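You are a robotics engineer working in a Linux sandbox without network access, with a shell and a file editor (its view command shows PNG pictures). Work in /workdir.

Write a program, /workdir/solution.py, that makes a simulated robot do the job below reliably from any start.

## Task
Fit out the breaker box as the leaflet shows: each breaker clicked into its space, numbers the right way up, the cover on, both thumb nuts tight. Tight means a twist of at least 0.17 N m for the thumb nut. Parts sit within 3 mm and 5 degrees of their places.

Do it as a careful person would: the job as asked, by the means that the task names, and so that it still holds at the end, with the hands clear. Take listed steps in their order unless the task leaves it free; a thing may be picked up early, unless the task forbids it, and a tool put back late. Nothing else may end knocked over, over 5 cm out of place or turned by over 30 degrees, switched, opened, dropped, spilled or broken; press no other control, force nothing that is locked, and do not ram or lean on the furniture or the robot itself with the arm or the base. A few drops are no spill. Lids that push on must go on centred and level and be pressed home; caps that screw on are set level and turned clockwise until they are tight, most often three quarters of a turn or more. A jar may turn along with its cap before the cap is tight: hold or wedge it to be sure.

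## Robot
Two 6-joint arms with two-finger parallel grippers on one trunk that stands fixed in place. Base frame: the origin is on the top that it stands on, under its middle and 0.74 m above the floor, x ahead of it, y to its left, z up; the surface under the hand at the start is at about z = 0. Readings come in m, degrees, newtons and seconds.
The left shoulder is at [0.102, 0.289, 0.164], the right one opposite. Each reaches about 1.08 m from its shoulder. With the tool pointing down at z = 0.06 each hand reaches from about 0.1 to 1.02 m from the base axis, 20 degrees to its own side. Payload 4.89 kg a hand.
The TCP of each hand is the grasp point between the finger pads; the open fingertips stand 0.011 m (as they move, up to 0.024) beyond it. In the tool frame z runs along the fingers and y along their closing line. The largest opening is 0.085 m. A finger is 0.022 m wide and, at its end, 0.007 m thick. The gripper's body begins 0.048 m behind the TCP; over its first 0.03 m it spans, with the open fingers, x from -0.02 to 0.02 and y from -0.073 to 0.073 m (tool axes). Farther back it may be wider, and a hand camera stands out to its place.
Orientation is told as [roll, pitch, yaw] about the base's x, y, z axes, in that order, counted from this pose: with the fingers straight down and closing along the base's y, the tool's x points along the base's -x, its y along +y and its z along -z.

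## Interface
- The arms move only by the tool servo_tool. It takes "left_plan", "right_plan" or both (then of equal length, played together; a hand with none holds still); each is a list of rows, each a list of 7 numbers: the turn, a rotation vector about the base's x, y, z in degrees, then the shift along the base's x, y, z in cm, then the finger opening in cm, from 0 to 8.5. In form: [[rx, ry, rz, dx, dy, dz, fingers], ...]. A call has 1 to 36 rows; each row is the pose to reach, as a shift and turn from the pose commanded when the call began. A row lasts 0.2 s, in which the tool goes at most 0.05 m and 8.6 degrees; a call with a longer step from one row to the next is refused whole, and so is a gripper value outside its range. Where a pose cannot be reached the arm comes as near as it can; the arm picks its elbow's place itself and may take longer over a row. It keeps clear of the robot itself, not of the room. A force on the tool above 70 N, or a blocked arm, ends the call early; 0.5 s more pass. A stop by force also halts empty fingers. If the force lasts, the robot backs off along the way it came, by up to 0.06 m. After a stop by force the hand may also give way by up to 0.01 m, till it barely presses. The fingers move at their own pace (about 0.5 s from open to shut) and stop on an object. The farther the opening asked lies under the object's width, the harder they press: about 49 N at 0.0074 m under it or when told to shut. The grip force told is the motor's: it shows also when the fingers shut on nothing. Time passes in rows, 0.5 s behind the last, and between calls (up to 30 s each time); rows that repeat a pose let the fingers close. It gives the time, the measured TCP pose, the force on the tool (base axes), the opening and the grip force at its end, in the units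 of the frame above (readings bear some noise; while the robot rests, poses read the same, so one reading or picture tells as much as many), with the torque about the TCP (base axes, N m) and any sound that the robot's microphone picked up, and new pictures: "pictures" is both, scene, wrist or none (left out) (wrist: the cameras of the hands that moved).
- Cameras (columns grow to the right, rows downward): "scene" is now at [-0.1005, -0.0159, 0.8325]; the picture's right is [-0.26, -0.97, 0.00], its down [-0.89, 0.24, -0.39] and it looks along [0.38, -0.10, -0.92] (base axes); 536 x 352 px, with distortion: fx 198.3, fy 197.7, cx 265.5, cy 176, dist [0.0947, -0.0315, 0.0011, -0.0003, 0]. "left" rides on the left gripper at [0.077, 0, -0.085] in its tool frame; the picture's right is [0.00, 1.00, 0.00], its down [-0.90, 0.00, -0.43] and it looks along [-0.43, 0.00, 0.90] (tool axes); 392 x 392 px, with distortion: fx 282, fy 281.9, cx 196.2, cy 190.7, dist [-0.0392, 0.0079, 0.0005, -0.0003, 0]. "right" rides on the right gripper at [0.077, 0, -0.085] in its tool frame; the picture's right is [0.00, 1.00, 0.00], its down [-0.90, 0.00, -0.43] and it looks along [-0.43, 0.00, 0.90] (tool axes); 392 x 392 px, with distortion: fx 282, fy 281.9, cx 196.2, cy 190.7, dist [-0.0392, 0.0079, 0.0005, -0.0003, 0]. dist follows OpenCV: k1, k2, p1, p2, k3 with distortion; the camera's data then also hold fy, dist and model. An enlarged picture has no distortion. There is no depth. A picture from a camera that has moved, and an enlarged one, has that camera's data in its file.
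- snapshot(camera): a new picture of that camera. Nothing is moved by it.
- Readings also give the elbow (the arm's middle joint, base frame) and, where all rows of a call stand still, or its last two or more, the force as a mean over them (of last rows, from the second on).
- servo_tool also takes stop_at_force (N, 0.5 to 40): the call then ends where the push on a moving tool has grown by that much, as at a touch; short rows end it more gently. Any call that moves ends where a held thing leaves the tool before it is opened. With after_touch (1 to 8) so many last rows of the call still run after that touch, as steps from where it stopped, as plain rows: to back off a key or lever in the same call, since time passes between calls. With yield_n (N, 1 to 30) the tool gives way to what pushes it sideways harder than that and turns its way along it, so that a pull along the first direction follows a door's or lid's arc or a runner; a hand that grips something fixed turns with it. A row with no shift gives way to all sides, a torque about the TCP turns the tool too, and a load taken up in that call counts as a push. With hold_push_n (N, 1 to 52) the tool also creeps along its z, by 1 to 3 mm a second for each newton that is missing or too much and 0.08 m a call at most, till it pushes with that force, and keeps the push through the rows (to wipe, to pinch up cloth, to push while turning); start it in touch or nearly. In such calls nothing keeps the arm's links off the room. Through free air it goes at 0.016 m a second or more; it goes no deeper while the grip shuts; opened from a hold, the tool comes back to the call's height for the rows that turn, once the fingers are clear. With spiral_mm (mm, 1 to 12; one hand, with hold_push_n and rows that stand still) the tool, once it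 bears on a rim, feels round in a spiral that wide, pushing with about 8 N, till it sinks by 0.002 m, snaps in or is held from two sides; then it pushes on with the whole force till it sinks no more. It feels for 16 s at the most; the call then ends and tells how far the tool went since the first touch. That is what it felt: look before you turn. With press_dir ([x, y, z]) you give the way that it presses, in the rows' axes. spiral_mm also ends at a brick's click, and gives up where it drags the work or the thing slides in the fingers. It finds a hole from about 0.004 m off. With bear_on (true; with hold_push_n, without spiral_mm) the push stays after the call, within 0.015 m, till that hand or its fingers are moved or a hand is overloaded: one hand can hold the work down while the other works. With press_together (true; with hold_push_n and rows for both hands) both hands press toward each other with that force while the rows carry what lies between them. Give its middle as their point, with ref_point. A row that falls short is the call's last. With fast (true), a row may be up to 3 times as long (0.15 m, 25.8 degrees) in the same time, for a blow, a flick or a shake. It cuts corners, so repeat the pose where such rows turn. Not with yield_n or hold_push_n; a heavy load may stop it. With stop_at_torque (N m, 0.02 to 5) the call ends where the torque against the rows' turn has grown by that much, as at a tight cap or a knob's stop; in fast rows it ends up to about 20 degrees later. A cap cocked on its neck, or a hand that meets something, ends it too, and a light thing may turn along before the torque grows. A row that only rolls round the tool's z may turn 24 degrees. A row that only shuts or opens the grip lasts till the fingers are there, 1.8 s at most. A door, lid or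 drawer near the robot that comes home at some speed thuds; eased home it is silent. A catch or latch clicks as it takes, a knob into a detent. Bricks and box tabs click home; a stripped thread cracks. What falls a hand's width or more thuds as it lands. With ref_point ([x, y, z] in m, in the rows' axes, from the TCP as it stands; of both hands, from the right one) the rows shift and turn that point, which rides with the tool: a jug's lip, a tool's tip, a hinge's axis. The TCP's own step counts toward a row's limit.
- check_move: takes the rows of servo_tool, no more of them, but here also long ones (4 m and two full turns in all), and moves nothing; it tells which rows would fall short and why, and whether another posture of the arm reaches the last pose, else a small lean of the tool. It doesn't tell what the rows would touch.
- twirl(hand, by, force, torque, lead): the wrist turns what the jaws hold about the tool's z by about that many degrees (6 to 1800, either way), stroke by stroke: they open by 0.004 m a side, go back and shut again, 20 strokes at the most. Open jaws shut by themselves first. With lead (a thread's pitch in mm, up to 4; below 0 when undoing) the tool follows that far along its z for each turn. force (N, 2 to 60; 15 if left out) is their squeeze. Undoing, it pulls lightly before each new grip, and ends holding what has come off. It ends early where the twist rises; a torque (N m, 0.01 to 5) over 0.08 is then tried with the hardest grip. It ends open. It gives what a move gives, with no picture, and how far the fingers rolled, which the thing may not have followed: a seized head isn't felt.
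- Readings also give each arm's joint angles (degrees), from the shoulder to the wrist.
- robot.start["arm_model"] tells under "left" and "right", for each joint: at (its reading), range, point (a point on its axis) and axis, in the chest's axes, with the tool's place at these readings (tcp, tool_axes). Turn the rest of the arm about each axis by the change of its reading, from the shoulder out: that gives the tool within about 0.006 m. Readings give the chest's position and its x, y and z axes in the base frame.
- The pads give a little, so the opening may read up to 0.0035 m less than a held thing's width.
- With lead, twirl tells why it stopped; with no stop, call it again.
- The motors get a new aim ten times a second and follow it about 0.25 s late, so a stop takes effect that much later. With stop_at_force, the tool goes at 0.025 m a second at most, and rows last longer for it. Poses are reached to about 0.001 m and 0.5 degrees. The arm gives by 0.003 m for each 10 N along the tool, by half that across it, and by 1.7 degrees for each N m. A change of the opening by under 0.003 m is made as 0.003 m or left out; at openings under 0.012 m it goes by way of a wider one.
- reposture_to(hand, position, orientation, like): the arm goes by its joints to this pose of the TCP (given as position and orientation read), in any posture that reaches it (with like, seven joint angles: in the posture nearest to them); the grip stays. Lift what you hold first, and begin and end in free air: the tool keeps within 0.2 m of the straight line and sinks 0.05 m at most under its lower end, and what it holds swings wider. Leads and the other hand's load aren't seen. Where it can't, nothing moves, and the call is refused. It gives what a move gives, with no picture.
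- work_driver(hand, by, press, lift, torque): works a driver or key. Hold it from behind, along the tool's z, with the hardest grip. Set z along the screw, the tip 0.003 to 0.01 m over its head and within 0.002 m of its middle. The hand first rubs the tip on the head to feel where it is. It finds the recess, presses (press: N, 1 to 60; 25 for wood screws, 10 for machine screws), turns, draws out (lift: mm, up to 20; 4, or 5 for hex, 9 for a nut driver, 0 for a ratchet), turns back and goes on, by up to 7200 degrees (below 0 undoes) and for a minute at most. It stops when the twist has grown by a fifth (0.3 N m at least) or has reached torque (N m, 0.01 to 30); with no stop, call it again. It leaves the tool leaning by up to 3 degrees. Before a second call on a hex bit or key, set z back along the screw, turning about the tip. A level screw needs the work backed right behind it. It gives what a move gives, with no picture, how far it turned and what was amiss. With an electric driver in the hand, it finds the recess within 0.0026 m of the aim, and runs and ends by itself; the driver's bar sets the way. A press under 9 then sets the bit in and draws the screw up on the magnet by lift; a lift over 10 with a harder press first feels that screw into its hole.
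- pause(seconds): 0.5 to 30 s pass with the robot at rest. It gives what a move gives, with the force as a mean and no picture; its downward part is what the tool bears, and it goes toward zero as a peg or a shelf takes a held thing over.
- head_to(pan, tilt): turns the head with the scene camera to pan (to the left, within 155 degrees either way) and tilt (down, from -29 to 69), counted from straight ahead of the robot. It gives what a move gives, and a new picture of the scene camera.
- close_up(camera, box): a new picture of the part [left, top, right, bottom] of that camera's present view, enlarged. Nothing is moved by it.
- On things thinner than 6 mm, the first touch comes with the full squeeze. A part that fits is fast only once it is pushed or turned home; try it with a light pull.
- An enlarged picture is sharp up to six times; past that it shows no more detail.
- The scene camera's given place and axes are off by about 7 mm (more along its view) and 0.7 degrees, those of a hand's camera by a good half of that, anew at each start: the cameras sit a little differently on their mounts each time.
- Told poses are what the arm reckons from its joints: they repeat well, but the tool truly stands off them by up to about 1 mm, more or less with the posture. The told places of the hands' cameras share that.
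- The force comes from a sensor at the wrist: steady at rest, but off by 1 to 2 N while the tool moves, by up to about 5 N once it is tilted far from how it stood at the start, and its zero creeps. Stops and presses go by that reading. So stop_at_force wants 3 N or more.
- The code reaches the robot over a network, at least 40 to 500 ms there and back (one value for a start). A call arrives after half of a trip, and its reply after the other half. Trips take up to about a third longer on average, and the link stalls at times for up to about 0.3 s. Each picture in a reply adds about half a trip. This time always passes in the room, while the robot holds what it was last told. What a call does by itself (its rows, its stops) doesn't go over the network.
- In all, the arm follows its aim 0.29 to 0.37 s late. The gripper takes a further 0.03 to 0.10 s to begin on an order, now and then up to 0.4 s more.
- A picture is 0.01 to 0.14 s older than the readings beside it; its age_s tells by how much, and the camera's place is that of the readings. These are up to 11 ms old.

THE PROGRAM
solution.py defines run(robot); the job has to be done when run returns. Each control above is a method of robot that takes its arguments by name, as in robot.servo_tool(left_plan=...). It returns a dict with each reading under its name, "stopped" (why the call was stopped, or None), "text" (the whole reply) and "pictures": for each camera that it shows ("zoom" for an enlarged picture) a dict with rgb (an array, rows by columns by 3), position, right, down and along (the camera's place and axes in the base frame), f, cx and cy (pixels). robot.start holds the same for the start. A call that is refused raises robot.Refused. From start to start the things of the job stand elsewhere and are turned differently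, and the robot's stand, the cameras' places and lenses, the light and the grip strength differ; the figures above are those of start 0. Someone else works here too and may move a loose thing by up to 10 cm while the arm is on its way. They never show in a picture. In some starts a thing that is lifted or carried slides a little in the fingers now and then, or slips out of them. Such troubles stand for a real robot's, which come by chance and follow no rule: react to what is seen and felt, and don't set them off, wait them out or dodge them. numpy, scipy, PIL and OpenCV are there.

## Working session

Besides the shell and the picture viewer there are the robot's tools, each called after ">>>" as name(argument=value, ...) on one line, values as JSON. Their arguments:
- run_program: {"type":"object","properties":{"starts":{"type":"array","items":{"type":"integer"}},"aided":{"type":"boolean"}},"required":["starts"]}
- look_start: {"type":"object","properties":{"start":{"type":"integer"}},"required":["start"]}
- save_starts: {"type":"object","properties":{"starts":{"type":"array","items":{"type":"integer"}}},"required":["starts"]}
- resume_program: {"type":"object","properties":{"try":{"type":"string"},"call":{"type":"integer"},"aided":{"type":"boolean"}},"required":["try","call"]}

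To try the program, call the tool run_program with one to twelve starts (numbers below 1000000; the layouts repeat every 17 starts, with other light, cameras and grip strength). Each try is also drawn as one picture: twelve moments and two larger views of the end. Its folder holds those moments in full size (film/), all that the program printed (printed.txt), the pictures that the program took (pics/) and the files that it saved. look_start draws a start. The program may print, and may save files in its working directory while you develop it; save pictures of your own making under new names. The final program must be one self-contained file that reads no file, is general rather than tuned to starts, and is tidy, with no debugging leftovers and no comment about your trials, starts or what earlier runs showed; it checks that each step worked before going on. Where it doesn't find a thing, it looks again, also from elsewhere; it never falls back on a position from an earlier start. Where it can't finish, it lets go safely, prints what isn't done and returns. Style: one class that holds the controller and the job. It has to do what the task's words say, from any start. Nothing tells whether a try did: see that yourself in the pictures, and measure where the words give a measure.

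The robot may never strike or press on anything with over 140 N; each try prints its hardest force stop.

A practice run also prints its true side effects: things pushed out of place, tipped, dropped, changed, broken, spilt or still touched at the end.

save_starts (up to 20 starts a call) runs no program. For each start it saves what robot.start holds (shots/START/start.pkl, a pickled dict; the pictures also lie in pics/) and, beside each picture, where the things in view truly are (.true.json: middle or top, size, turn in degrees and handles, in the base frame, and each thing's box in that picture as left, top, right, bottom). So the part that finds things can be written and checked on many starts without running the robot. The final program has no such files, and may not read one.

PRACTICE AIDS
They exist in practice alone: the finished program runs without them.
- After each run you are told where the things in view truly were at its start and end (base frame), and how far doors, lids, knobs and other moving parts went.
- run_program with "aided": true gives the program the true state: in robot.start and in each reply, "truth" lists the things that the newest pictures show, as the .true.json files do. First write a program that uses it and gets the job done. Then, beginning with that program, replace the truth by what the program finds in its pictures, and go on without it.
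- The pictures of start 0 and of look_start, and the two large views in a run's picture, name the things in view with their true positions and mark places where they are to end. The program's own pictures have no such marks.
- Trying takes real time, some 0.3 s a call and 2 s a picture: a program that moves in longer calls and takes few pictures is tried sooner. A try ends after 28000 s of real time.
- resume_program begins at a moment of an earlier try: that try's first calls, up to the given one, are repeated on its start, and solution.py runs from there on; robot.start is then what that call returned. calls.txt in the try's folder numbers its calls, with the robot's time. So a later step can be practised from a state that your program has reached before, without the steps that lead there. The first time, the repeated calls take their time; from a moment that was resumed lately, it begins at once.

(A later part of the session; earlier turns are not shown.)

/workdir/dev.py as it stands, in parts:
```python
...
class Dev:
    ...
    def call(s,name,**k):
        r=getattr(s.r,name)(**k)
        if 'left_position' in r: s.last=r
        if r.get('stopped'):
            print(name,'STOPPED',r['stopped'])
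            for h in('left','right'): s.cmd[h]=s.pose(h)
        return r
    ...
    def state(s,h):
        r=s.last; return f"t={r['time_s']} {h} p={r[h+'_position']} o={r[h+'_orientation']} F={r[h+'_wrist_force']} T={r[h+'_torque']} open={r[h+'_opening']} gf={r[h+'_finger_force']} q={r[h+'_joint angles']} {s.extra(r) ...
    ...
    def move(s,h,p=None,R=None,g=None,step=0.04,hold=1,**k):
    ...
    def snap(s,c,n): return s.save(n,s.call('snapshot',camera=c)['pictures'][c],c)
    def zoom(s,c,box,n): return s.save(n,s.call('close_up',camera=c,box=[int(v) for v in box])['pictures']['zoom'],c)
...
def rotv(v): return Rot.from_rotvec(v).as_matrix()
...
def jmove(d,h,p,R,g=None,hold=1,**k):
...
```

View /workdir/tmp/a.png

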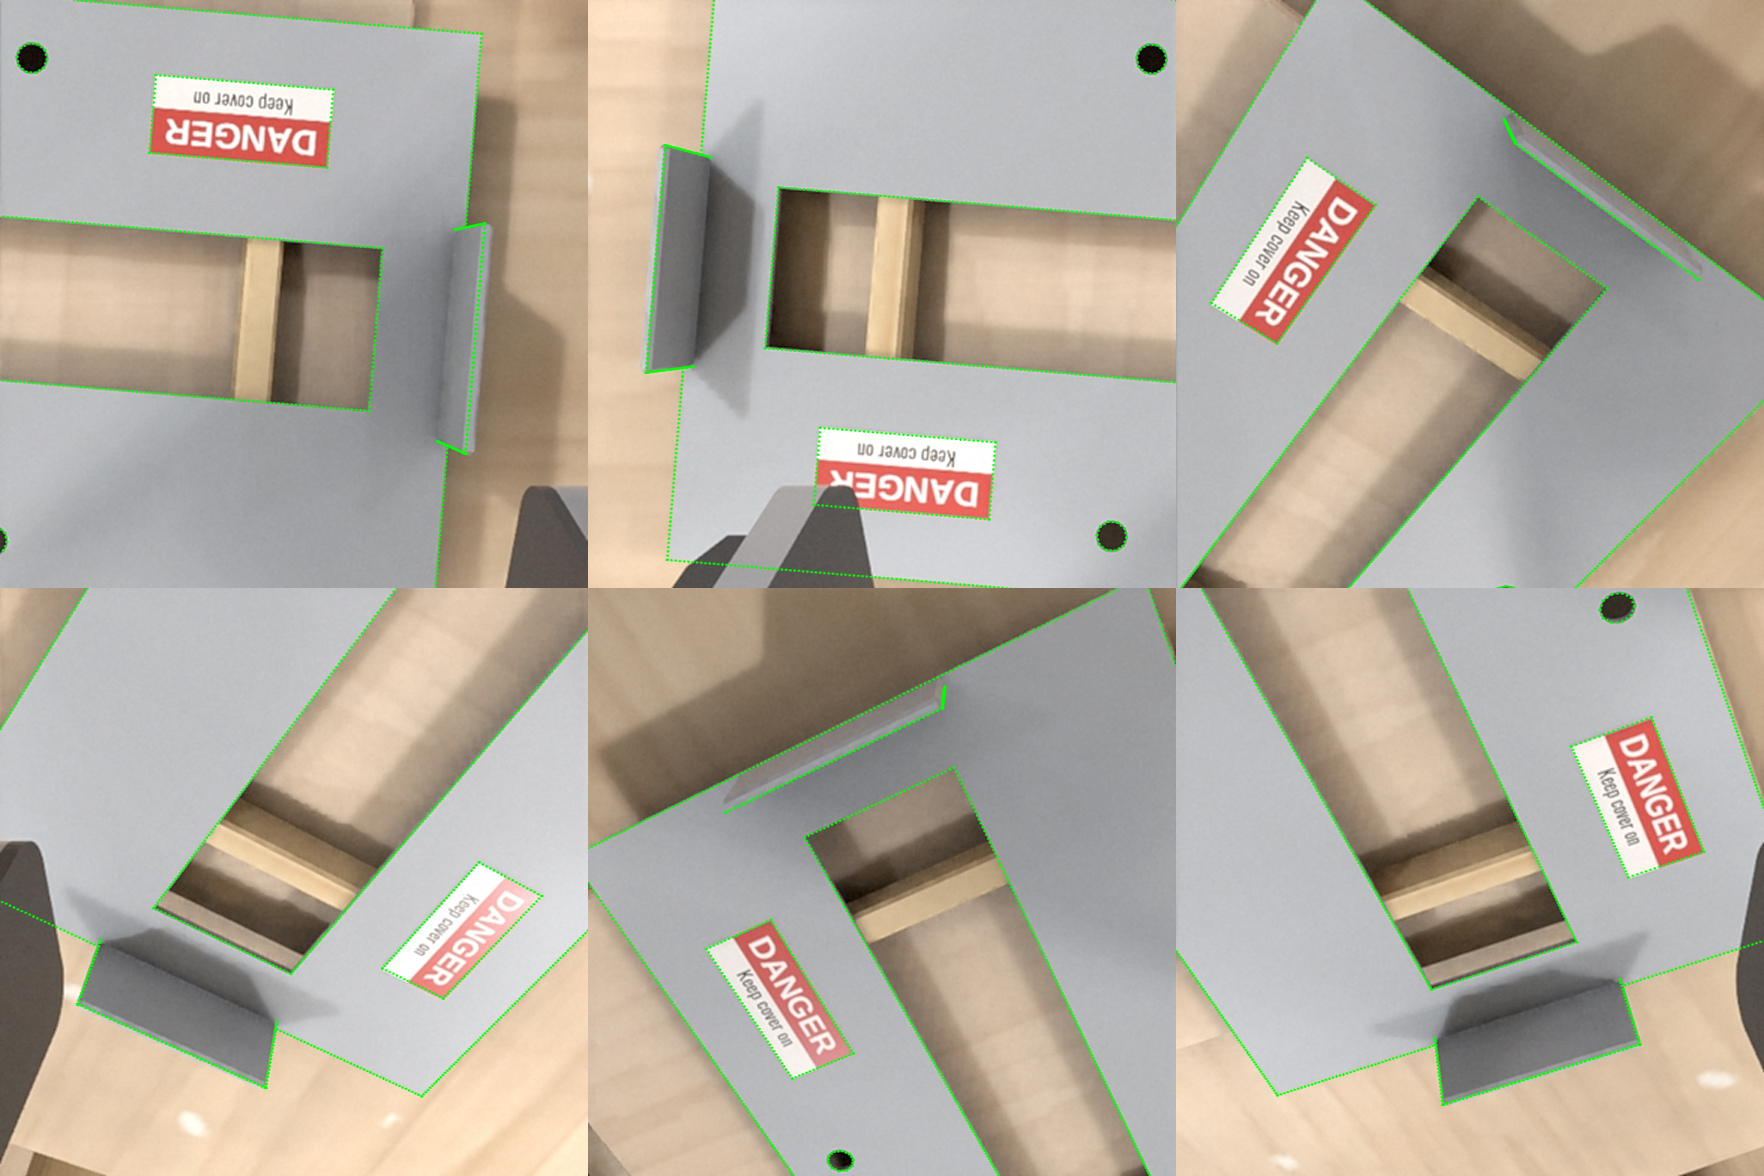

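View /workdir/tmp/b.png

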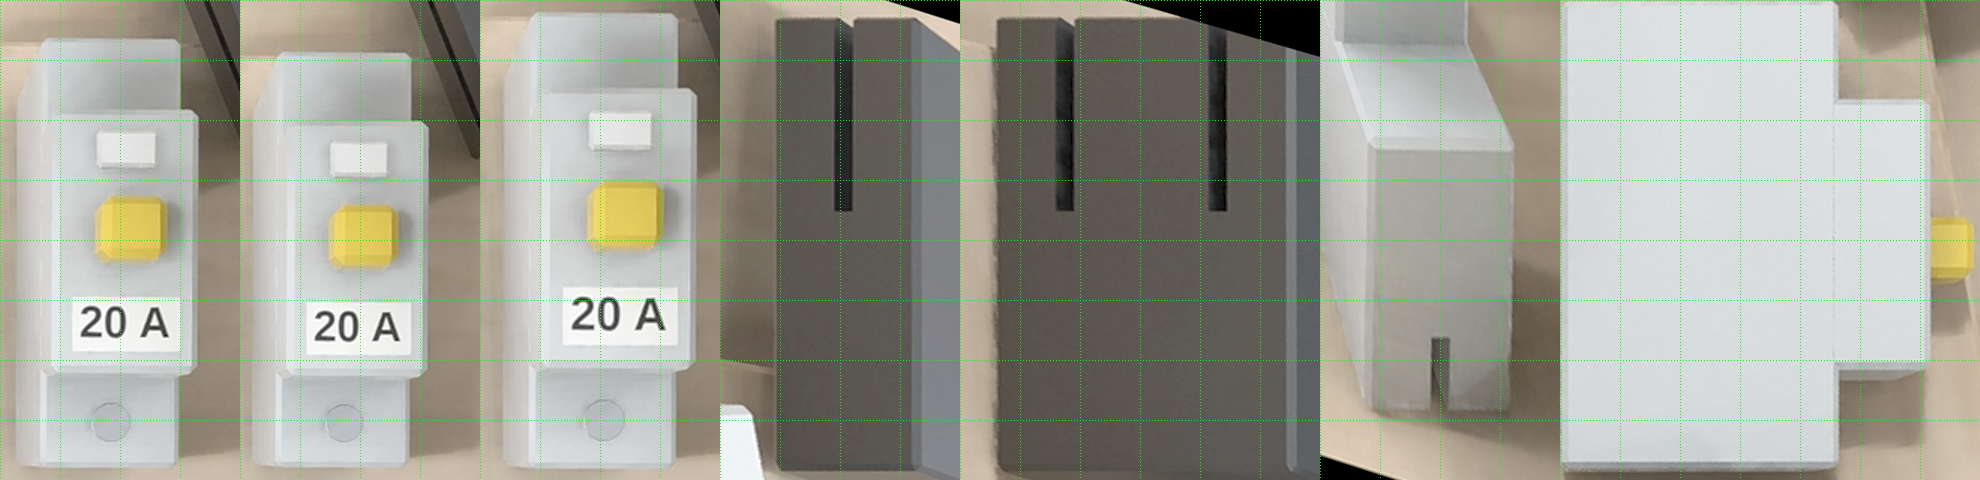

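```bash
cd /workdir; cat > solution.py <<'E'
import sys; sys.path.insert(0,'/workdir')
from dev import *
def run(robot):
    d=Dev(robot)
    S=lambda n,h='left': print(n,d.state(h))
    d.move('right',[0.36,-0.2,0.30]); d.move('right',[0.36,-0.45,0.20])
    jmove(d,'left',[0.2685,0.1893,0.16],[0,0,-93],g=6.2)
    d.snap('left','pre')
    d.move('left',[0.2685,0.1893,0.009+0.0690],hold=2); S('down')
    d.move('left',g=0,hold=2); S('shut'); d.snap('left','held0')
    d.move('left',[0.2685,0.1893,0.18]); S('up'); d.snap('left','held1'); d.zoom('left',[96,150,296,350],'held1z')
    Rb=rotv([0,0,np.radians(-87.03)]); B=np.array([0.2557,-0.0900,0.0003])
    T=B+Rb@[-0.0889,0,0.011+0.069]
    jmove(d,'left',T+[0,0,0.09],[0,0,-87.03],hold=2); S('hover'); d.snap('left','hover')
    d.move('left',T+[0,0,0.022],hold=2); S('low'); d.snap('left','low')
    for z in (0.016,0.012,0.009,0.007,0.005,0.003,0.001,-0.001,-0.003,-0.005,-0.007,-0.009,-0.011,-0.013,-0.015):
        r=d.move('left',T+[0,0,z],hold=2); S('z %g'%z)
        if abs(r['left_wrist_force'][2])>55: break
    d.snap('left','in')
    d.move('left',T+[0,0,0.000],hold=2); S('back')
    d.move('left',T+[0,0,0.002],hold=2); S('pull')
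    d.move('left',T+[0,0,0.000],hold=2); S('back')
    d.move('left',g=6.2,hold=2); d.move('left',T+[0,0,0.12]); d.snap('left','done')
    jmove(d,'left',[0.35,0.3,0.25],[0,0,0])
    # cover by one tab
    Rc=rotv([0,0,np.radians(-95.0)]); C=np.array([0.2986,-0.4553,0.0228])
    T=C+Rc@[-0.1235,0,0.002+0.0255]
    jmove(d,'right',T+[0,0,0.08],[0,0,-5],g=2.4); d.snap('right','c0')
    d.move('right',T,hold=2); S('cdown','right')
    d.move('right',g=0,hold=2); S('cshut','right'); d.snap('right','c1')
    for z in (0.005,0.01,0.02,0.04,0.08):
        d.move('right',T+[0,0,z],hold=2); S('lift %g'%z,'right')
    d.snap('right','c2'); r=d.call('pause',seconds=5); S('paused','right'); d.snap('right','c3')
    print([t for t in d.last['truth'] if 'cover' in t['name']])
    d.zoom('scene',[290,100,390,180],'c4')
E
```

```text
(no output)
```

>>> run_program(starts=[0], aided=true)

```text
start 0: the program ran to its end; ended at 64 s after 51 calls; force stops 0; side effects: sub cover is still touched; picture: runs/007_start0/film.png
truly, at the start (base frame, m): breaker box middle [0.256, -0.09, 0.034], turned -87.0 degrees; slotted steel cover middle [0.298, -0.455, 0.036], turned -95.0 degrees; ground-fault breaker middle [0.156, 0.144, 0.044], turned -93.0 degrees; single breaker middle [0.343, 0.349, 0.017], turned 55.0 degrees; double breaker middle [0.156, 0.287, 0.034], turned 166.0 degrees; ground-fault breaker middle [0.285, 0.269, 0.021], turned 39.0 degrees; single breaker middle [0.341, 0.132, 0.018], turned -3.0 degrees; single breaker middle [0.132, 0.212, 0.021], turned 140.0 degrees; ground-fault breaker middle [0.269, 0.189, 0.044], turned -93.0 degrees; thumb nut middle [0.122, -0.283, 0.008], turned 161.0 degrees; leaflet middle [0.51, -0.1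, 0.133], turned -90.0 degrees
truly, at the end (base frame, m): breaker box middle [0.256, -0.09, 0.034], turned -87.0 degrees; slotted steel cover middle [0.298, -0.455, 0.113], turned -95.0 degrees; ground-fault breaker middle [0.156, 0.144, 0.044], turned -93.0 degrees; single breaker middle [0.343, 0.349, 0.017], turned 55.0 degrees; double breaker middle [0.156, 0.287, 0.034], turned 161.0 degrees; ground-fault breaker middle [0.285, 0.269, 0.021], turned 72.0 degrees; single breaker middle [0.341, 0.132, 0.018], turned -3.0 degrees; single breaker middle [0.132, 0.212, 0.021], turned 143.0 degrees; ground-fault breaker middle [0.251, -0.001, 0.046], turned -87.0 degrees; thumb nut middle [0.122, -0.283, 0.008], turned 161.0 degrees; thumb nut middle [0.013, -0.298, 0.008], turned 171.0 degrees; cover board middle [0.269, -0.453, 0.012], turned -95.0 degrees; breaker board middle [0.215, 0.221, 0.005], turned -93.0 degrees; leaflet middle [0.51, -0.1, 0.133], turned -90.0 degrees
gf=49.1 q=[48.9, 7.1, 0.0, 125.0, 132.0, 90.2, -38.0] []
z -0.015 t=36.5 left p=[0.2505, -0.001, 0.0806] o=[0.1, 0.2, -86.9] F=[-6.9, 9.0, 40.9] T=[0.3, 0.26, 0.07] open=0.0439 gf=48.4 q=[48.9, 7.1, 0.0, 125.0, 132.0, 90.1, -38.0] []
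back t=37.9 left p=[0.2505, -0.001, 0.0806] o=[0.1, 0.1, -86.9] F=[0.2, -0.3, 0.5] T=[0.08, 0.05, 0.08] open=0.0439 gf=49.0 q=[48.9, 7.1, 0.0, 125.1, 132.1, 90.1, -38.0] []
pull t=39.2 left p=[0.2505, -0.001, 0.0806] o=[0.1, 0.1, -86.9] F=[0.6, -1.0, -6.0] T=[0.06, -0.01, 0.07] open=0.0439 gf=48.5 q=[48.9, 7.1, 0.0, 125.1, 132.1, 90.2, -38.0] []
back t=40.5 left p=[0.2505, -0.001, 0.0806] o=[0.1, 0.1, -86.9] F=[0.2, 0.0, 0.3] T=[0.06, 0.02, 0.06] open=0.0439 gf=49.1 q=[48.9, 7.1, 0.0, 125.1, 132.1, 90.1, -38.0] []
cdown t=50.1 right p=[0.3095, -0.3322, 0.0507] o=[0.0, 0.0, -4.9] F=[0.0, 0.0, 0.2] T=[0.0, 0.0, 0.03] open=0.0245 gf=0.1 q=[-11.1, -22.3, 0.0, 154.8, 132.4, 90.0, -6.2] []
cshut t=51.6 right p=[0.3094, -0.3323, 0.0508] o=[0.0, -0.2, -5.0] F=[-1.7, 0.1, 1.4] T=[-0.01, -0.34, -0.12] open=0.0029 gf=44.0 q=[-11.1, -22.5, 0.0, 154.9, 132.6, 90.0, -6.1] []
lift 0.005 t=53.0 right p=[0.3093, -0.3321, 0.055] o=[0.5, -0.1, -5.0] F=[-0.1, -0.2, -3.6] T=[0.36, -0.07, -0.03] open=0.0029 gf=44.9 q=[-11.6, -23.5, 0.0, 154.5, 130.9, 89.4, -6.6] []
lift 0.01 t=54.4 right p=[0.3091, -0.3323, 0.0593] o=[0.8, 0.0, -4.9] F=[0.0, -0.1, -4.3] T=[0.48, -0.04, 0.0] open=0.0032 gf=44.0 q=[-11.9, -24.6, 0.0, 154.0, 129.4, 89.2, -7.0] []
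lift 0.02 t=55.7 right p=[0.3093, -0.332, 0.0707] o=[0.1, 0.1, -4.9] F=[0.1, 0.3, -4.1] T=[0.43, -0.05, -0.02] open=0.0032 gf=44.5 q=[-11.1, -26.2, 0.0, 152.6, 126.2, 89.9, -6.2] []
lift 0.04 t=57.0 right p=[0.3092, -0.3322, 0.0906] o=[0.1, 0.1, -5.0] F=[0.1, -0.2, -3.7] T=[0.49, -0.02, 0.0] open=0.0032 gf=44.3 q=[-11.2, -29.3, 0.0, 150.3, 120.9, 89.9, -6.2] []
lift 0.08 t=58.5 right p=[0.3091, -0.3321, 0.1304] o=[0.1, 0.1, -5.0] F=[-0.1, -0.1, -4.4] T=[0.49, -0.05, -0.01] open=0.0032 gf=44.4 q=[-11.1, -33.8, 0.0, 145.4, 111.5, 89.9, -6.2] []
paused t=64.2 right p=[0.3091, -0.3321, 0.1304] o=[0.1, 0.1, -5.0] F=[-0.1, 0.0, -4.4] T=[0.47, -0.06, -0.01] open=0.0032 gf=45.0 q=[-11.1, -33.8, 0.0, 145.4, 111.5, 89.9, -6.2] []
[{'name': 'slotted steel cover', 'centre': [0.298, -0.455, 0.113], 'size': [0.25, 0.17, 0.026], 'yaw': -95.0, 'tilt': 1, 'foot_top_z': [0.097, 0.129]}, {'name': 'cover board', 'centre': [0.269, -0.453, 0.012], 'size': [0.22, 0.235, 0.023], 'yaw': -95.0, 'tilt': 0, 'foot_top_z': [0.0, 0.023]}]
```

```bash
cd /workdir; ls; cat dev.py; cat solution.py; cat runs/007_start0/printed.txt | head -150
```

```text
__pycache__
dev.py
mont.py
pics
runs
shots
solution.py
start0
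tmp
import numpy as np, cv2, pickle, json
from scipy.spatial.transform import Rotation as Rot
R0=np.diag([-1.,1,-1])
def rpy2R(o): return Rot.from_euler('xyz',o,degrees=True).as_matrix()@R0
def R2rpy(R): return Rot.from_matrix(R@R0.T).as_euler('xyz',degrees=True)
CAMP=np.array([0.077,0,-0.085]); CAMR=np.array([[0,1,0],[-0.903,0,-0.4295],[-0.4295,0,0.903]]).T
u,_,vt=np.linalg.svd(CAMR); CAMR=u@vt
def proj(p,X):
    d=np.atleast_2d(X)-p['position']; z=d@p['along']; x=d@p['right']/z; y=d@p['down']/z
    if 'dist' in p:
        k1,k2,p1,p2,k3=p['dist']; r=x*x+y*y; s=1+k1*r+k2*r*r+k3*r**3
        x,y=x*s+2*p1*x*y+p2*(r+2*x*x),y*s+p1*(r+2*y*y)+2*p2*x*y
    return np.stack([p['cx']+p['f']*x,p['cy']+p.get('fy',p['f'])*y],-1)
def ray(p,uv):
    uv=np.atleast_2d(np.array(uv,float))
    K=np.array([[p['f'],0,p['cx']],[0,p.get('fy',p['f']),p['cy']],[0,0,1]])
    n=cv2.undistortPoints(uv[:,None],K,np.array(p.get('dist',np.zeros(5)),float))[:,0]
    d=n[:,:1]*p['right']+n[:,1:]*p['down']+p['along']
    return d/np.linalg.norm(d,axis=1,keepdims=True)
def onz(p,uv,z=0):
    d=ray(p,uv); return p['position']+d*((z-p['position'][2])/d[:,2:])
def tri(obs):
    A=np.zeros((3,3));b=np.zeros(3)
    for p,uv in obs:
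        d=ray(p,uv)[0];M=np.eye(3)-np.outer(d,d);A+=M;b+=M@p['position']
    return np.linalg.solve(A,b)
class Dev:
    def __init__(s,robot):
        s.r=robot; s.last=robot.start; s.cmd={h:s.pose(h) for h in('left','right')}
        s.grip={h:(8.5 if s.last[h+'_opening']>0.08 else s.last[h+'_opening']*100) for h in('left','right')}
    def pose(s,h): return np.array(s.last[h+'_position']),rpy2R(s.last[h+'_orientation'])
    def call(s,name,**k):
        r=getattr(s.r,name)(**k)
        if 'left_position' in r: s.last=r
        if r.get('stopped'):
            print(name,'STOPPED',r['stopped'])
            for h in('left','right'): s.cmd[h]=s.pose(h)
        return r
    def extra(s,r):
        return [l for l in r['text'].split('\n') if not l.startswith(("left_","right_","chest","head","time_s","truth")) and "joints allow" not in l]
    def state(s,h):
        r=s.last; return f"t={r['time_s']} {h} p={r[h+'_position']} o={r[h+'_orientation']} F={r[h+'_wrist_force']} T={r[h+'_torque']} open={r[h+'_opening']} gf={r[h+'_finger_force']} q={r[h+'_joint angles']} {s.extra(r)}"
    def rows(s,h,p,R,g,step=0.04,ang=8):
        p0,Ra=s.cmd[h]; dp=np.array(p)-p0; rv=Rot.from_matrix(R@Ra.T).as_rotvec(degrees=True)
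        n=int(max(1,np.ceil(np.linalg.norm(dp)/step),np.ceil(np.linalg.norm(rv)/ang)))
        return [[*map(float,rv*i/n),*map(float,dp*100*i/n),g] for i in range(1,n+1)]
    def move(s,h,p=None,R=None,g=None,step=0.04,hold=1,**k):
        p=s.cmd[h][0] if p is None else np.array(p,float); R=s.cmd[h][1] if R is None else R
        if np.shape(R)==(3,): R=rpy2R(R)
        if g is not None: s.grip[h]=g
        while True:
            rows=s.rows(h,p,R,s.grip[h],step); rows+= [rows[-1]]*hold
            part=rows[:36]
            p0,Ra=s.cmd[h]
            s.cmd[h]=(p0+np.array(part[-1][3:6])/100,Rot.from_rotvec(part[-1][:3],degrees=True).as_matrix()@Ra)
            r=s.call('servo_tool',**{h+'_plan':part},**k)
            if len(rows)<=36 or r.get('stopped'): break
        e=s.extra(r)
        if e: print('move',h,np.round(p,3),e)
        return r
    def campose(s,eye,target,yaw):
        # tool pose that puts camera at eye looking at target, picture-down toward yaw
        a=np.array(target,float)-eye; a/=np.linalg.norm(a)
        d=np.array([np.cos(np.radians(yaw)),np.sin(np.radians(yaw)),0]); 
        r=np.cross(d,a); r/=np.linalg.norm(r); d=np.cross(a,r)
        R=np.stack([r,d,a],1)@CAMR.T
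        return np.array(eye)-R@CAMP,R
    def save(s,n,p,h=None):
        p=dict(p)
        if h in('left','right'): p['tool']=s.pose(h); p['q']=s.last[h+'_joint angles']; p['open']=s.last[h+'_opening']
        p['truth']=s.last.get('truth')
        cv2.imwrite(n+'.png',p['rgb'][:,:,::-1]); pickle.dump(p,open(n+'.pkl','wb')); return p
    def snap(s,c,n): return s.save(n,s.call('snapshot',camera=c)['pictures'][c],c)
    def zoom(s,c,box,n): return s.save(n,s.call('close_up',camera=c,box=[int(v) for v in box])['pictures']['zoom'],c)
def load(n): return pickle.load(open(n+'.pkl','rb'))

def rotv(v): return Rot.from_rotvec(v).as_matrix()
class Kin:
    def __init__(s,start,h):
        m=start['arm_model'][h]; P=np.array(m['point'])+start['chest position']; A=np.array(m['axis'])
        s.sg=np.sign(A[0,2]); v=A[1]; s.base=P[0]
        pl=lambda d: np.linalg.norm(d-(d@v)*v)
        s.l1=pl(P[3]-P[1]); s.l2=pl(P[4]-P[3]); s.off=[(P[i]-P[0])@v for i in(1,3,5)]
        s.d5=abs((P[6]-P[5])@A[5]); s.d6=(np.array(m['tcp'])+start['chest position']-P[5])@np.array(m['tool_axes'])[2]
        s.rng=np.radians(np.array(m['range'])[[0,1,3,4,5,6]])
    def fk(s,q):
        th=s.sg*q[0]; u=np.array([np.cos(th),np.sin(th),0]); v=np.array([-u[1],u[0],0]); z=np.array([0,0,1.])
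        d=lambda a: np.cos(a)*z+np.sin(a)*u
        e=s.base+s.l1*d(q[1]); w1=e+s.l2*d(q[1]+q[2]); a=q[1]+q[2]-q[3]+np.pi/2; w=d(a)
        c=w1+s.off[2]*v+s.d5*w; n=np.cross(v,w)
        tz=np.sin(q[4])*n+s.sg*np.cos(q[4])*v
        x0=-w; y0=np.cross(tz,x0); r=s.sg*q[5]
        tx=np.cos(r)*x0+np.sin(r)*y0
        return c+s.d6*tz,np.stack([tx,np.cross(tz,tx),tz],1)
    def ik(s,p,R):
        tz=R[:,2]; c=p-s.d6*tz-s.base; r=np.hypot(c[0],c[1])
        if r<abs(s.off[2])+1e-3: return None
        th=np.arctan2(c[1],c[0])-np.arcsin(s.off[2]/r); u=np.array([np.cos(th),np.sin(th),0]); v=np.array([-u[1],u[0],0])
        w=np.cross(tz,v); w/=np.linalg.norm(w); n=np.cross(v,w)
        k=c-s.d5*w; rho,hh=k@u,k[2]; D=(rho**2+hh**2-s.l1**2-s.l2**2)/(2*s.l1*s.l2)
        if abs(D)>1: return None
        q2=np.arccos(D); q1=np.arctan2(rho,hh)-np.arctan2(s.l2*np.sin(q2),s.l1+s.l2*D)
        a=np.arctan2(w@u,w[2]); a=(a+np.pi/2)%(2*np.pi)-np.pi/2
        q3=q1+q2+np.pi/2-a; q4=np.arctan2(tz@n,s.sg*tz@v)
        x0=-w; y0=np.cross(tz,x0); q5=s.sg*np.arctan2(R[:,0]@y0,R[:,0]@x0)
        return np.array([s.sg*((th+np.pi)%(2*np.pi)-np.pi),q1,q2,q3,q4,q5])
def jmove(d,h,p,R,g=None,hold=1,**k):
    K=Kin(d.r.start,h)
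    if np.shape(R)==(3,): R=rpy2R(R)
    if g is not None: d.grip[h]=g
    q0=K.ik(*d.cmd[h]); q1=K.ik(np.array(p,float),R)
    if q1 is None or (q1<K.rng[:,0]).any() or (q1>K.rng[:,1]).any(): print('NO IK',h,p,q1); return None
    n=1
    while True:
        ps=[K.fk(q0+(q1-q0)*i/n) for i in range(n+1)]
        if all(np.linalg.norm(a[0]-b[0])<0.048 and Rot.from_matrix(a[1]@b[1].T).magnitude()<np.radians(8.3) for a,b in zip(ps,ps[1:])): break
        n+=1
    ps=ps[1:]
    while ps:
        part,ps=ps[:20],ps[20:]
        if not ps: part+=[part[-1]]*hold
        p0,Ra=d.cmd[h]
        rows=[[*map(float,Rot.from_matrix(Rb@Ra.T).as_rotvec(degrees=True)),*map(float,(pb-p0)*100),d.grip[h]] for pb,Rb in part]
        d.cmd[h]=part[-1]
        r=d.call('servo_tool',**{h+'_plan':rows},**k)
        e=d.extra(r)
        if e:
            print('jmove',h,np.round(p,3),e); d.cmd[h]=d.pose(h); break
    return r
import sys; sys.path.insert(0,'/workdir')
from dev import *
def run(robot):
    d=Dev(robot)
    S=lambda n,h='left': print(n,d.state(h))
    d.move('right',[0.36,-0.2,0.30]); d.move('right',[0.36,-0.45,0.20])
    jmove(d,'left',[0.2685,0.1893,0.16],[0,0,-93],g=6.2)
    d.snap('left','pre')
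    d.move('left',[0.2685,0.1893,0.009+0.0690],hold=2); S('down')
    d.move('left',g=0,hold=2); S('shut'); d.snap('left','held0')
    d.move('left',[0.2685,0.1893,0.18]); S('up'); d.snap('left','held1'); d.zoom('left',[96,150,296,350],'held1z')
    Rb=rotv([0,0,np.radians(-87.03)]); B=np.array([0.2557,-0.0900,0.0003])
    T=B+Rb@[-0.0889,0,0.011+0.069]
    jmove(d,'left',T+[0,0,0.09],[0,0,-87.03],hold=2); S('hover'); d.snap('left','hover')
    d.move('left',T+[0,0,0.022],hold=2); S('low'); d.snap('left','low')
    for z in (0.016,0.012,0.009,0.007,0.005,0.003,0.001,-0.001,-0.003,-0.005,-0.007,-0.009,-0.011,-0.013,-0.015):
        r=d.move('left',T+[0,0,z],hold=2); S('z %g'%z)
        if abs(r['left_wrist_force'][2])>55: break
    d.snap('left','in')
    d.move('left',T+[0,0,0.000],hold=2); S('back')
    d.move('left',T+[0,0,0.002],hold=2); S('pull')
    d.move('left',T+[0,0,0.000],hold=2); S('back')
    d.move('left',g=6.2,hold=2); d.move('left',T+[0,0,0.12]); d.snap('left','done')
    jmove(d,'left',[0.35,0.3,0.25],[0,0,0])
    # cover by one tab
    Rc=rotv([0,0,np.radians(-95.0)]); C=np.array([0.2986,-0.4553,0.0228])
    T=C+Rc@[-0.1235,0,0.002+0.0255]
    jmove(d,'right',T+[0,0,0.08],[0,0,-5],g=2.4); d.snap('right','c0')
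    d.move('right',T,hold=2); S('cdown','right')
    d.move('right',g=0,hold=2); S('cshut','right'); d.snap('right','c1')
    for z in (0.005,0.01,0.02,0.04,0.08):
        d.move('right',T+[0,0,z],hold=2); S('lift %g'%z,'right')
    d.snap('right','c2'); r=d.call('pause',seconds=5); S('paused','right'); d.snap('right','c3')
    print([t for t in d.last['truth'] if 'cover' in t['name']])
    d.zoom('scene',[290,100,390,180],'c4')
down t=9.4 left p=[0.2684, 0.1894, 0.0782] o=[0.1, 0.1, -92.8] F=[0.0, 0.0, 0.2] T=[0.01, 0.01, 0.02] open=0.0623 gf=0.0 q=[22.5, -16.4, 0.0, 146.4, 130.0, 90.1, -70.4] []
shut t=11.1 left p=[0.2681, 0.1895, 0.0785] o=[0.1, 0.1, -92.8] F=[0.2, -0.2, 0.1] T=[0.03, 0.03, 0.02] open=0.0439 gf=49.2 q=[22.5, -16.6, 0.0, 146.4, 130.0, 90.1, -70.4] []
up t=12.7 left p=[0.2676, 0.1897, 0.1804] o=[0.1, 0.1, -92.8] F=[0.2, 0.1, -1.7] T=[-0.01, 0.03, 0.0] open=0.0439 gf=48.4 q=[22.5, -27.1, 0.0, 134.9, 108.0, 90.1, -70.3] []
hover t=15.0 left p=[0.2502, -0.001, 0.17] o=[0.0, 0.1, -87.0] F=[0.4, 0.0, -1.2] T=[-0.01, 0.06, 0.01] open=0.0439 gf=48.7 q=[48.9, -1.0, 0.0, 117.8, 116.7, 90.1, -38.2] []
low t=16.6 left p=[0.2503, -0.0011, 0.1026] o=[0.0, 0.1, -87.0] F=[0.2, -0.4, -1.4] T=[0.07, 0.01, 0.02] open=0.0439 gf=48.7 q=[48.9, 4.7, 0.0, 123.5, 128.1, 90.1, -38.2] []
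z 0.016 t=18.0 left p=[0.2504, -0.0015, 0.097] o=[0.0, 0.1, -87.0] F=[0.5, -0.2, -0.8] T=[0.03, 0.06, 0.02] open=0.0439 gf=48.6 q=[48.9, 5.3, 0.0, 123.9, 129.1, 90.1, -38.2] []
z 0.012 t=19.3 left p=[0.2505, -0.0013, 0.0925] o=[0.0, 0.1, -87.0] F=[0.0, -0.1, -1.2] T=[0.0, -0.01, 0.01] open=0.0439 gf=48.8 q=[48.9, 5.8, 0.0, 124.2, 129.9, 90.1, -38.2] []
z 0.009 t=20.6 left p=[0.2504, -0.0015, 0.0892] o=[0.0, 0.1, -87.0] F=[0.5, 0.3, -1.1] T=[-0.05, 0.06, 0.02] open=0.0439 gf=48.5 q=[48.9, 6.1, 0.0, 124.5, 130.5, 90.1, -38.2] []
z 0.007 t=21.9 left p=[0.2505, -0.0014, 0.0879] o=[0.0, 0.1, -87.0] F=[0.5, 0.0, -0.9] T=[0.0, 0.06, 0.02] open=0.0439 gf=48.4 q=[48.9, 6.3, 0.0, 124.6, 130.7, 90.1, -38.1] []
z 0.005 t=23.3 left p=[0.2507, -0.0013, 0.0854] o=[0.0, 0.1, -87.0] F=[0.1, -0.1, -1.3] T=[0.02, 0.02, 0.01] open=0.0439 gf=48.9 q=[48.9, 6.6, 0.0, 124.7, 131.2, 90.1, -38.1] []
z 0.003 t=24.6 left p=[0.2506, -0.0015, 0.0836] o=[0.0, 0.1, -87.0] F=[0.3, 0.0, -0.9] T=[0.0, 0.03, 0.03] open=0.0439 gf=48.9 q=[48.9, 6.8, 0.0, 124.8, 131.5, 90.1, -38.1] []
z 0.001 t=25.9 left p=[0.2503, -0.0014, 0.0817] o=[0.0, 0.1, -87.0] F=[0.3, -0.4, -1.0] T=[0.07, 0.04, 0.02] open=0.0439 gf=48.2 q=[48.9, 6.9, 0.0, 125.0, 131.8, 90.1, -38.1] []
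z -0.001 t=27.2 left p=[0.2505, -0.0015, 0.0816] o=[0.0, 0.2, -87.0] F=[-0.3, 0.3, 4.8] T=[0.12, 0.05, 0.04] open=0.0439 gf=49.0 q=[48.9, 7.0, 0.0, 124.9, 131.8, 90.1, -38.1] []
z -0.003 t=28.5 left p=[0.2508, -0.0016, 0.0815] o=[0.0, 0.2, -86.9] F=[-0.9, 1.7, 10.4] T=[0.2, 0.13, 0.06] open=0.0439 gf=48.4 q=[48.9, 7.1, 0.0, 124.8, 131.7, 90.1, -38.0] []
z -0.005 t=29.9 left p=[0.2511, -0.0018, 0.0817] o=[-0.1, 0.3, -86.9] F=[-1.6, 2.7, 13.4] T=[0.2, 0.16, 0.07] open=0.0439 gf=48.6 q=[48.9, 7.1, 0.0, 124.8, 131.6, 90.1, -38.0] []
move left [ 0.251 -0.001  0.073] ['heard: snap']
z -0.007 t=31.2 left p=[0.2505, -0.001, 0.0806] o=[0.1, 0.2, -86.9] F=[-4.3, 5.0, 18.3] T=[0.17, 0.11, 0.07] open=0.0439 gf=48.8 q=[48.9, 7.1, 0.0, 125.0, 132.0, 90.2, -38.0] ['heard: snap']
z -0.009 t=32.5 left p=[0.2505, -0.001, 0.0806] o=[0.1, 0.2, -86.9] F=[-4.4, 5.3, 24.6] T=[0.23, 0.16, 0.06] open=0.0439 gf=49.1 q=[48.9, 7.1, 0.0, 125.0, 132.0, 90.2, -38.0] []
z -0.011 t=33.9 left p=[0.2505, -0.001, 0.0806] o=[0.1, 0.2, -86.9] F=[-5.3, 6.6, 29.9] T=[0.26, 0.18, 0.07] open=0.0439 gf=48.9 q=[48.9, 7.1, 0.0, 125.0, 132.0, 90.2, -38.0] []
z -0.013 t=35.2 left p=[0.2505, -0.001, 0.0806] o=[0.1, 0.2, -86.9] F=[-6.3, 7.8, 35.4] T=[0.28, 0.2, 0.06] open=0.0439 gf=49.1 q=[48.9, 7.1, 0.0, 125.0, 132.0, 90.2, -38.0] []
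z -0.015 t=36.5 left p=[0.2505, -0.001, 0.0806] o=[0.1, 0.2, -86.9] F=[-6.9, 9.0, 40.9] T=[0.3, 0.26, 0.07] open=0.0439 gf=48.4 q=[48.9, 7.1, 0.0, 125.0, 132.0, 90.1, -38.0] []
back t=37.9 left p=[0.2505, -0.001, 0.0806] o=[0.1, 0.1, -86.9] F=[0.2, -0.3, 0.5] T=[0.08, 0.05, 0.08] open=0.0439 gf=49.0 q=[48.9, 7.1, 0.0, 125.1, 132.1, 90.1, -38.0] []
pull t=39.2 left p=[0.2505, -0.001, 0.0806] o=[0.1, 0.1, -86.9] F=[0.6, -1.0, -6.0] T=[0.06, -0.01, 0.07] open=0.0439 gf=48.5 q=[48.9, 7.1, 0.0, 125.1, 132.1, 90.2, -38.0] []
back t=40.5 left p=[0.2505, -0.001, 0.0806] o=[0.1, 0.1, -86.9] F=[0.2, 0.0, 0.3] T=[0.06, 0.02, 0.06] open=0.0439 gf=49.1 q=[48.9, 7.1, 0.0, 125.1, 132.1, 90.1, -38.0] []
cdown t=50.1 right p=[0.3095, -0.3322, 0.0507] o=[0.0, 0.0, -4.9] F=[0.0, 0.0, 0.2] T=[0.0, 0.0, 0.03] open=0.0245 gf=0.1 q=[-11.1, -22.3, 0.0, 154.8, 132.4, 90.0, -6.2] []
cshut t=51.6 right p=[0.3094, -0.3323, 0.0508] o=[0.0, -0.2, -5.0] F=[-1.7, 0.1, 1.4] T=[-0.01, -0.34, -0.12] open=0.0029 gf=44.0 q=[-11.1, -22.5, 0.0, 154.9, 132.6, 90.0, -6.1] []
lift 0.005 t=53.0 right p=[0.3093, -0.3321, 0.055] o=[0.5, -0.1, -5.0] F=[-0.1, -0.2, -3.6] T=[0.36, -0.07, -0.03] open=0.0029 gf=44.9 q=[-11.6, -23.5, 0.0, 154.5, 130.9, 89.4, -6.6] []
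lift 0.01 t=54.4 right p=[0.3091, -0.3323, 0.0593] o=[0.8, 0.0, -4.9] F=[0.0, -0.1, -4.3] T=[0.48, -0.04, 0.0] open=0.0032 gf=44.0 q=[-11.9, -24.6, 0.0, 154.0, 129.4, 89.2, -7.0] []
lift 0.02 t=55.7 right p=[0.3093, -0.332, 0.0707] o=[0.1, 0.1, -4.9] F=[0.1, 0.3, -4.1] T=[0.43, -0.05, -0.02] open=0.0032 gf=44.5 q=[-11.1, -26.2, 0.0, 152.6, 126.2, 89.9, -6.2] []
lift 0.04 t=57.0 right p=[0.3092, -0.3322, 0.0906] o=[0.1, 0.1, -5.0] F=[0.1, -0.2, -3.7] T=[0.49, -0.02, 0.0] open=0.0032 gf=44.3 q=[-11.2, -29.3, 0.0, 150.3, 120.9, 89.9, -6.2] []
lift 0.08 t=58.5 right p=[0.3091, -0.3321, 0.1304] o=[0.1, 0.1, -5.0] F=[-0.1, -0.1, -4.4] T=[0.49, -0.05, -0.01] open=0.0032 gf=44.4 q=[-11.1, -33.8, 0.0, 145.4, 111.5, 89.9, -6.2] []
paused t=64.2 right p=[0.3091, -0.3321, 0.1304] o=[0.1, 0.1, -5.0] F=[-0.1, 0.0, -4.4] T=[0.47, -0.06, -0.01] open=0.0032 gf=45.0 q=[-11.1, -33.8, 0.0, 145.4, 111.5, 89.9, -6.2] []
[{'name': 'slotted steel cover', 'centre': [0.298, -0.455, 0.113], 'size': [0.25, 0.17, 0.026], 'yaw': -95.0, 'tilt': 1, 'foot_top_z': [0.097, 0.129]}, {'name': 'cover board', 'centre': [0.269, -0.453, 0.012], 'size': [0.22, 0.235, 0.023], 'yaw': -95.0, 'tilt': 0, 'foot_top_z': [0.0, 0.023]}]
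```

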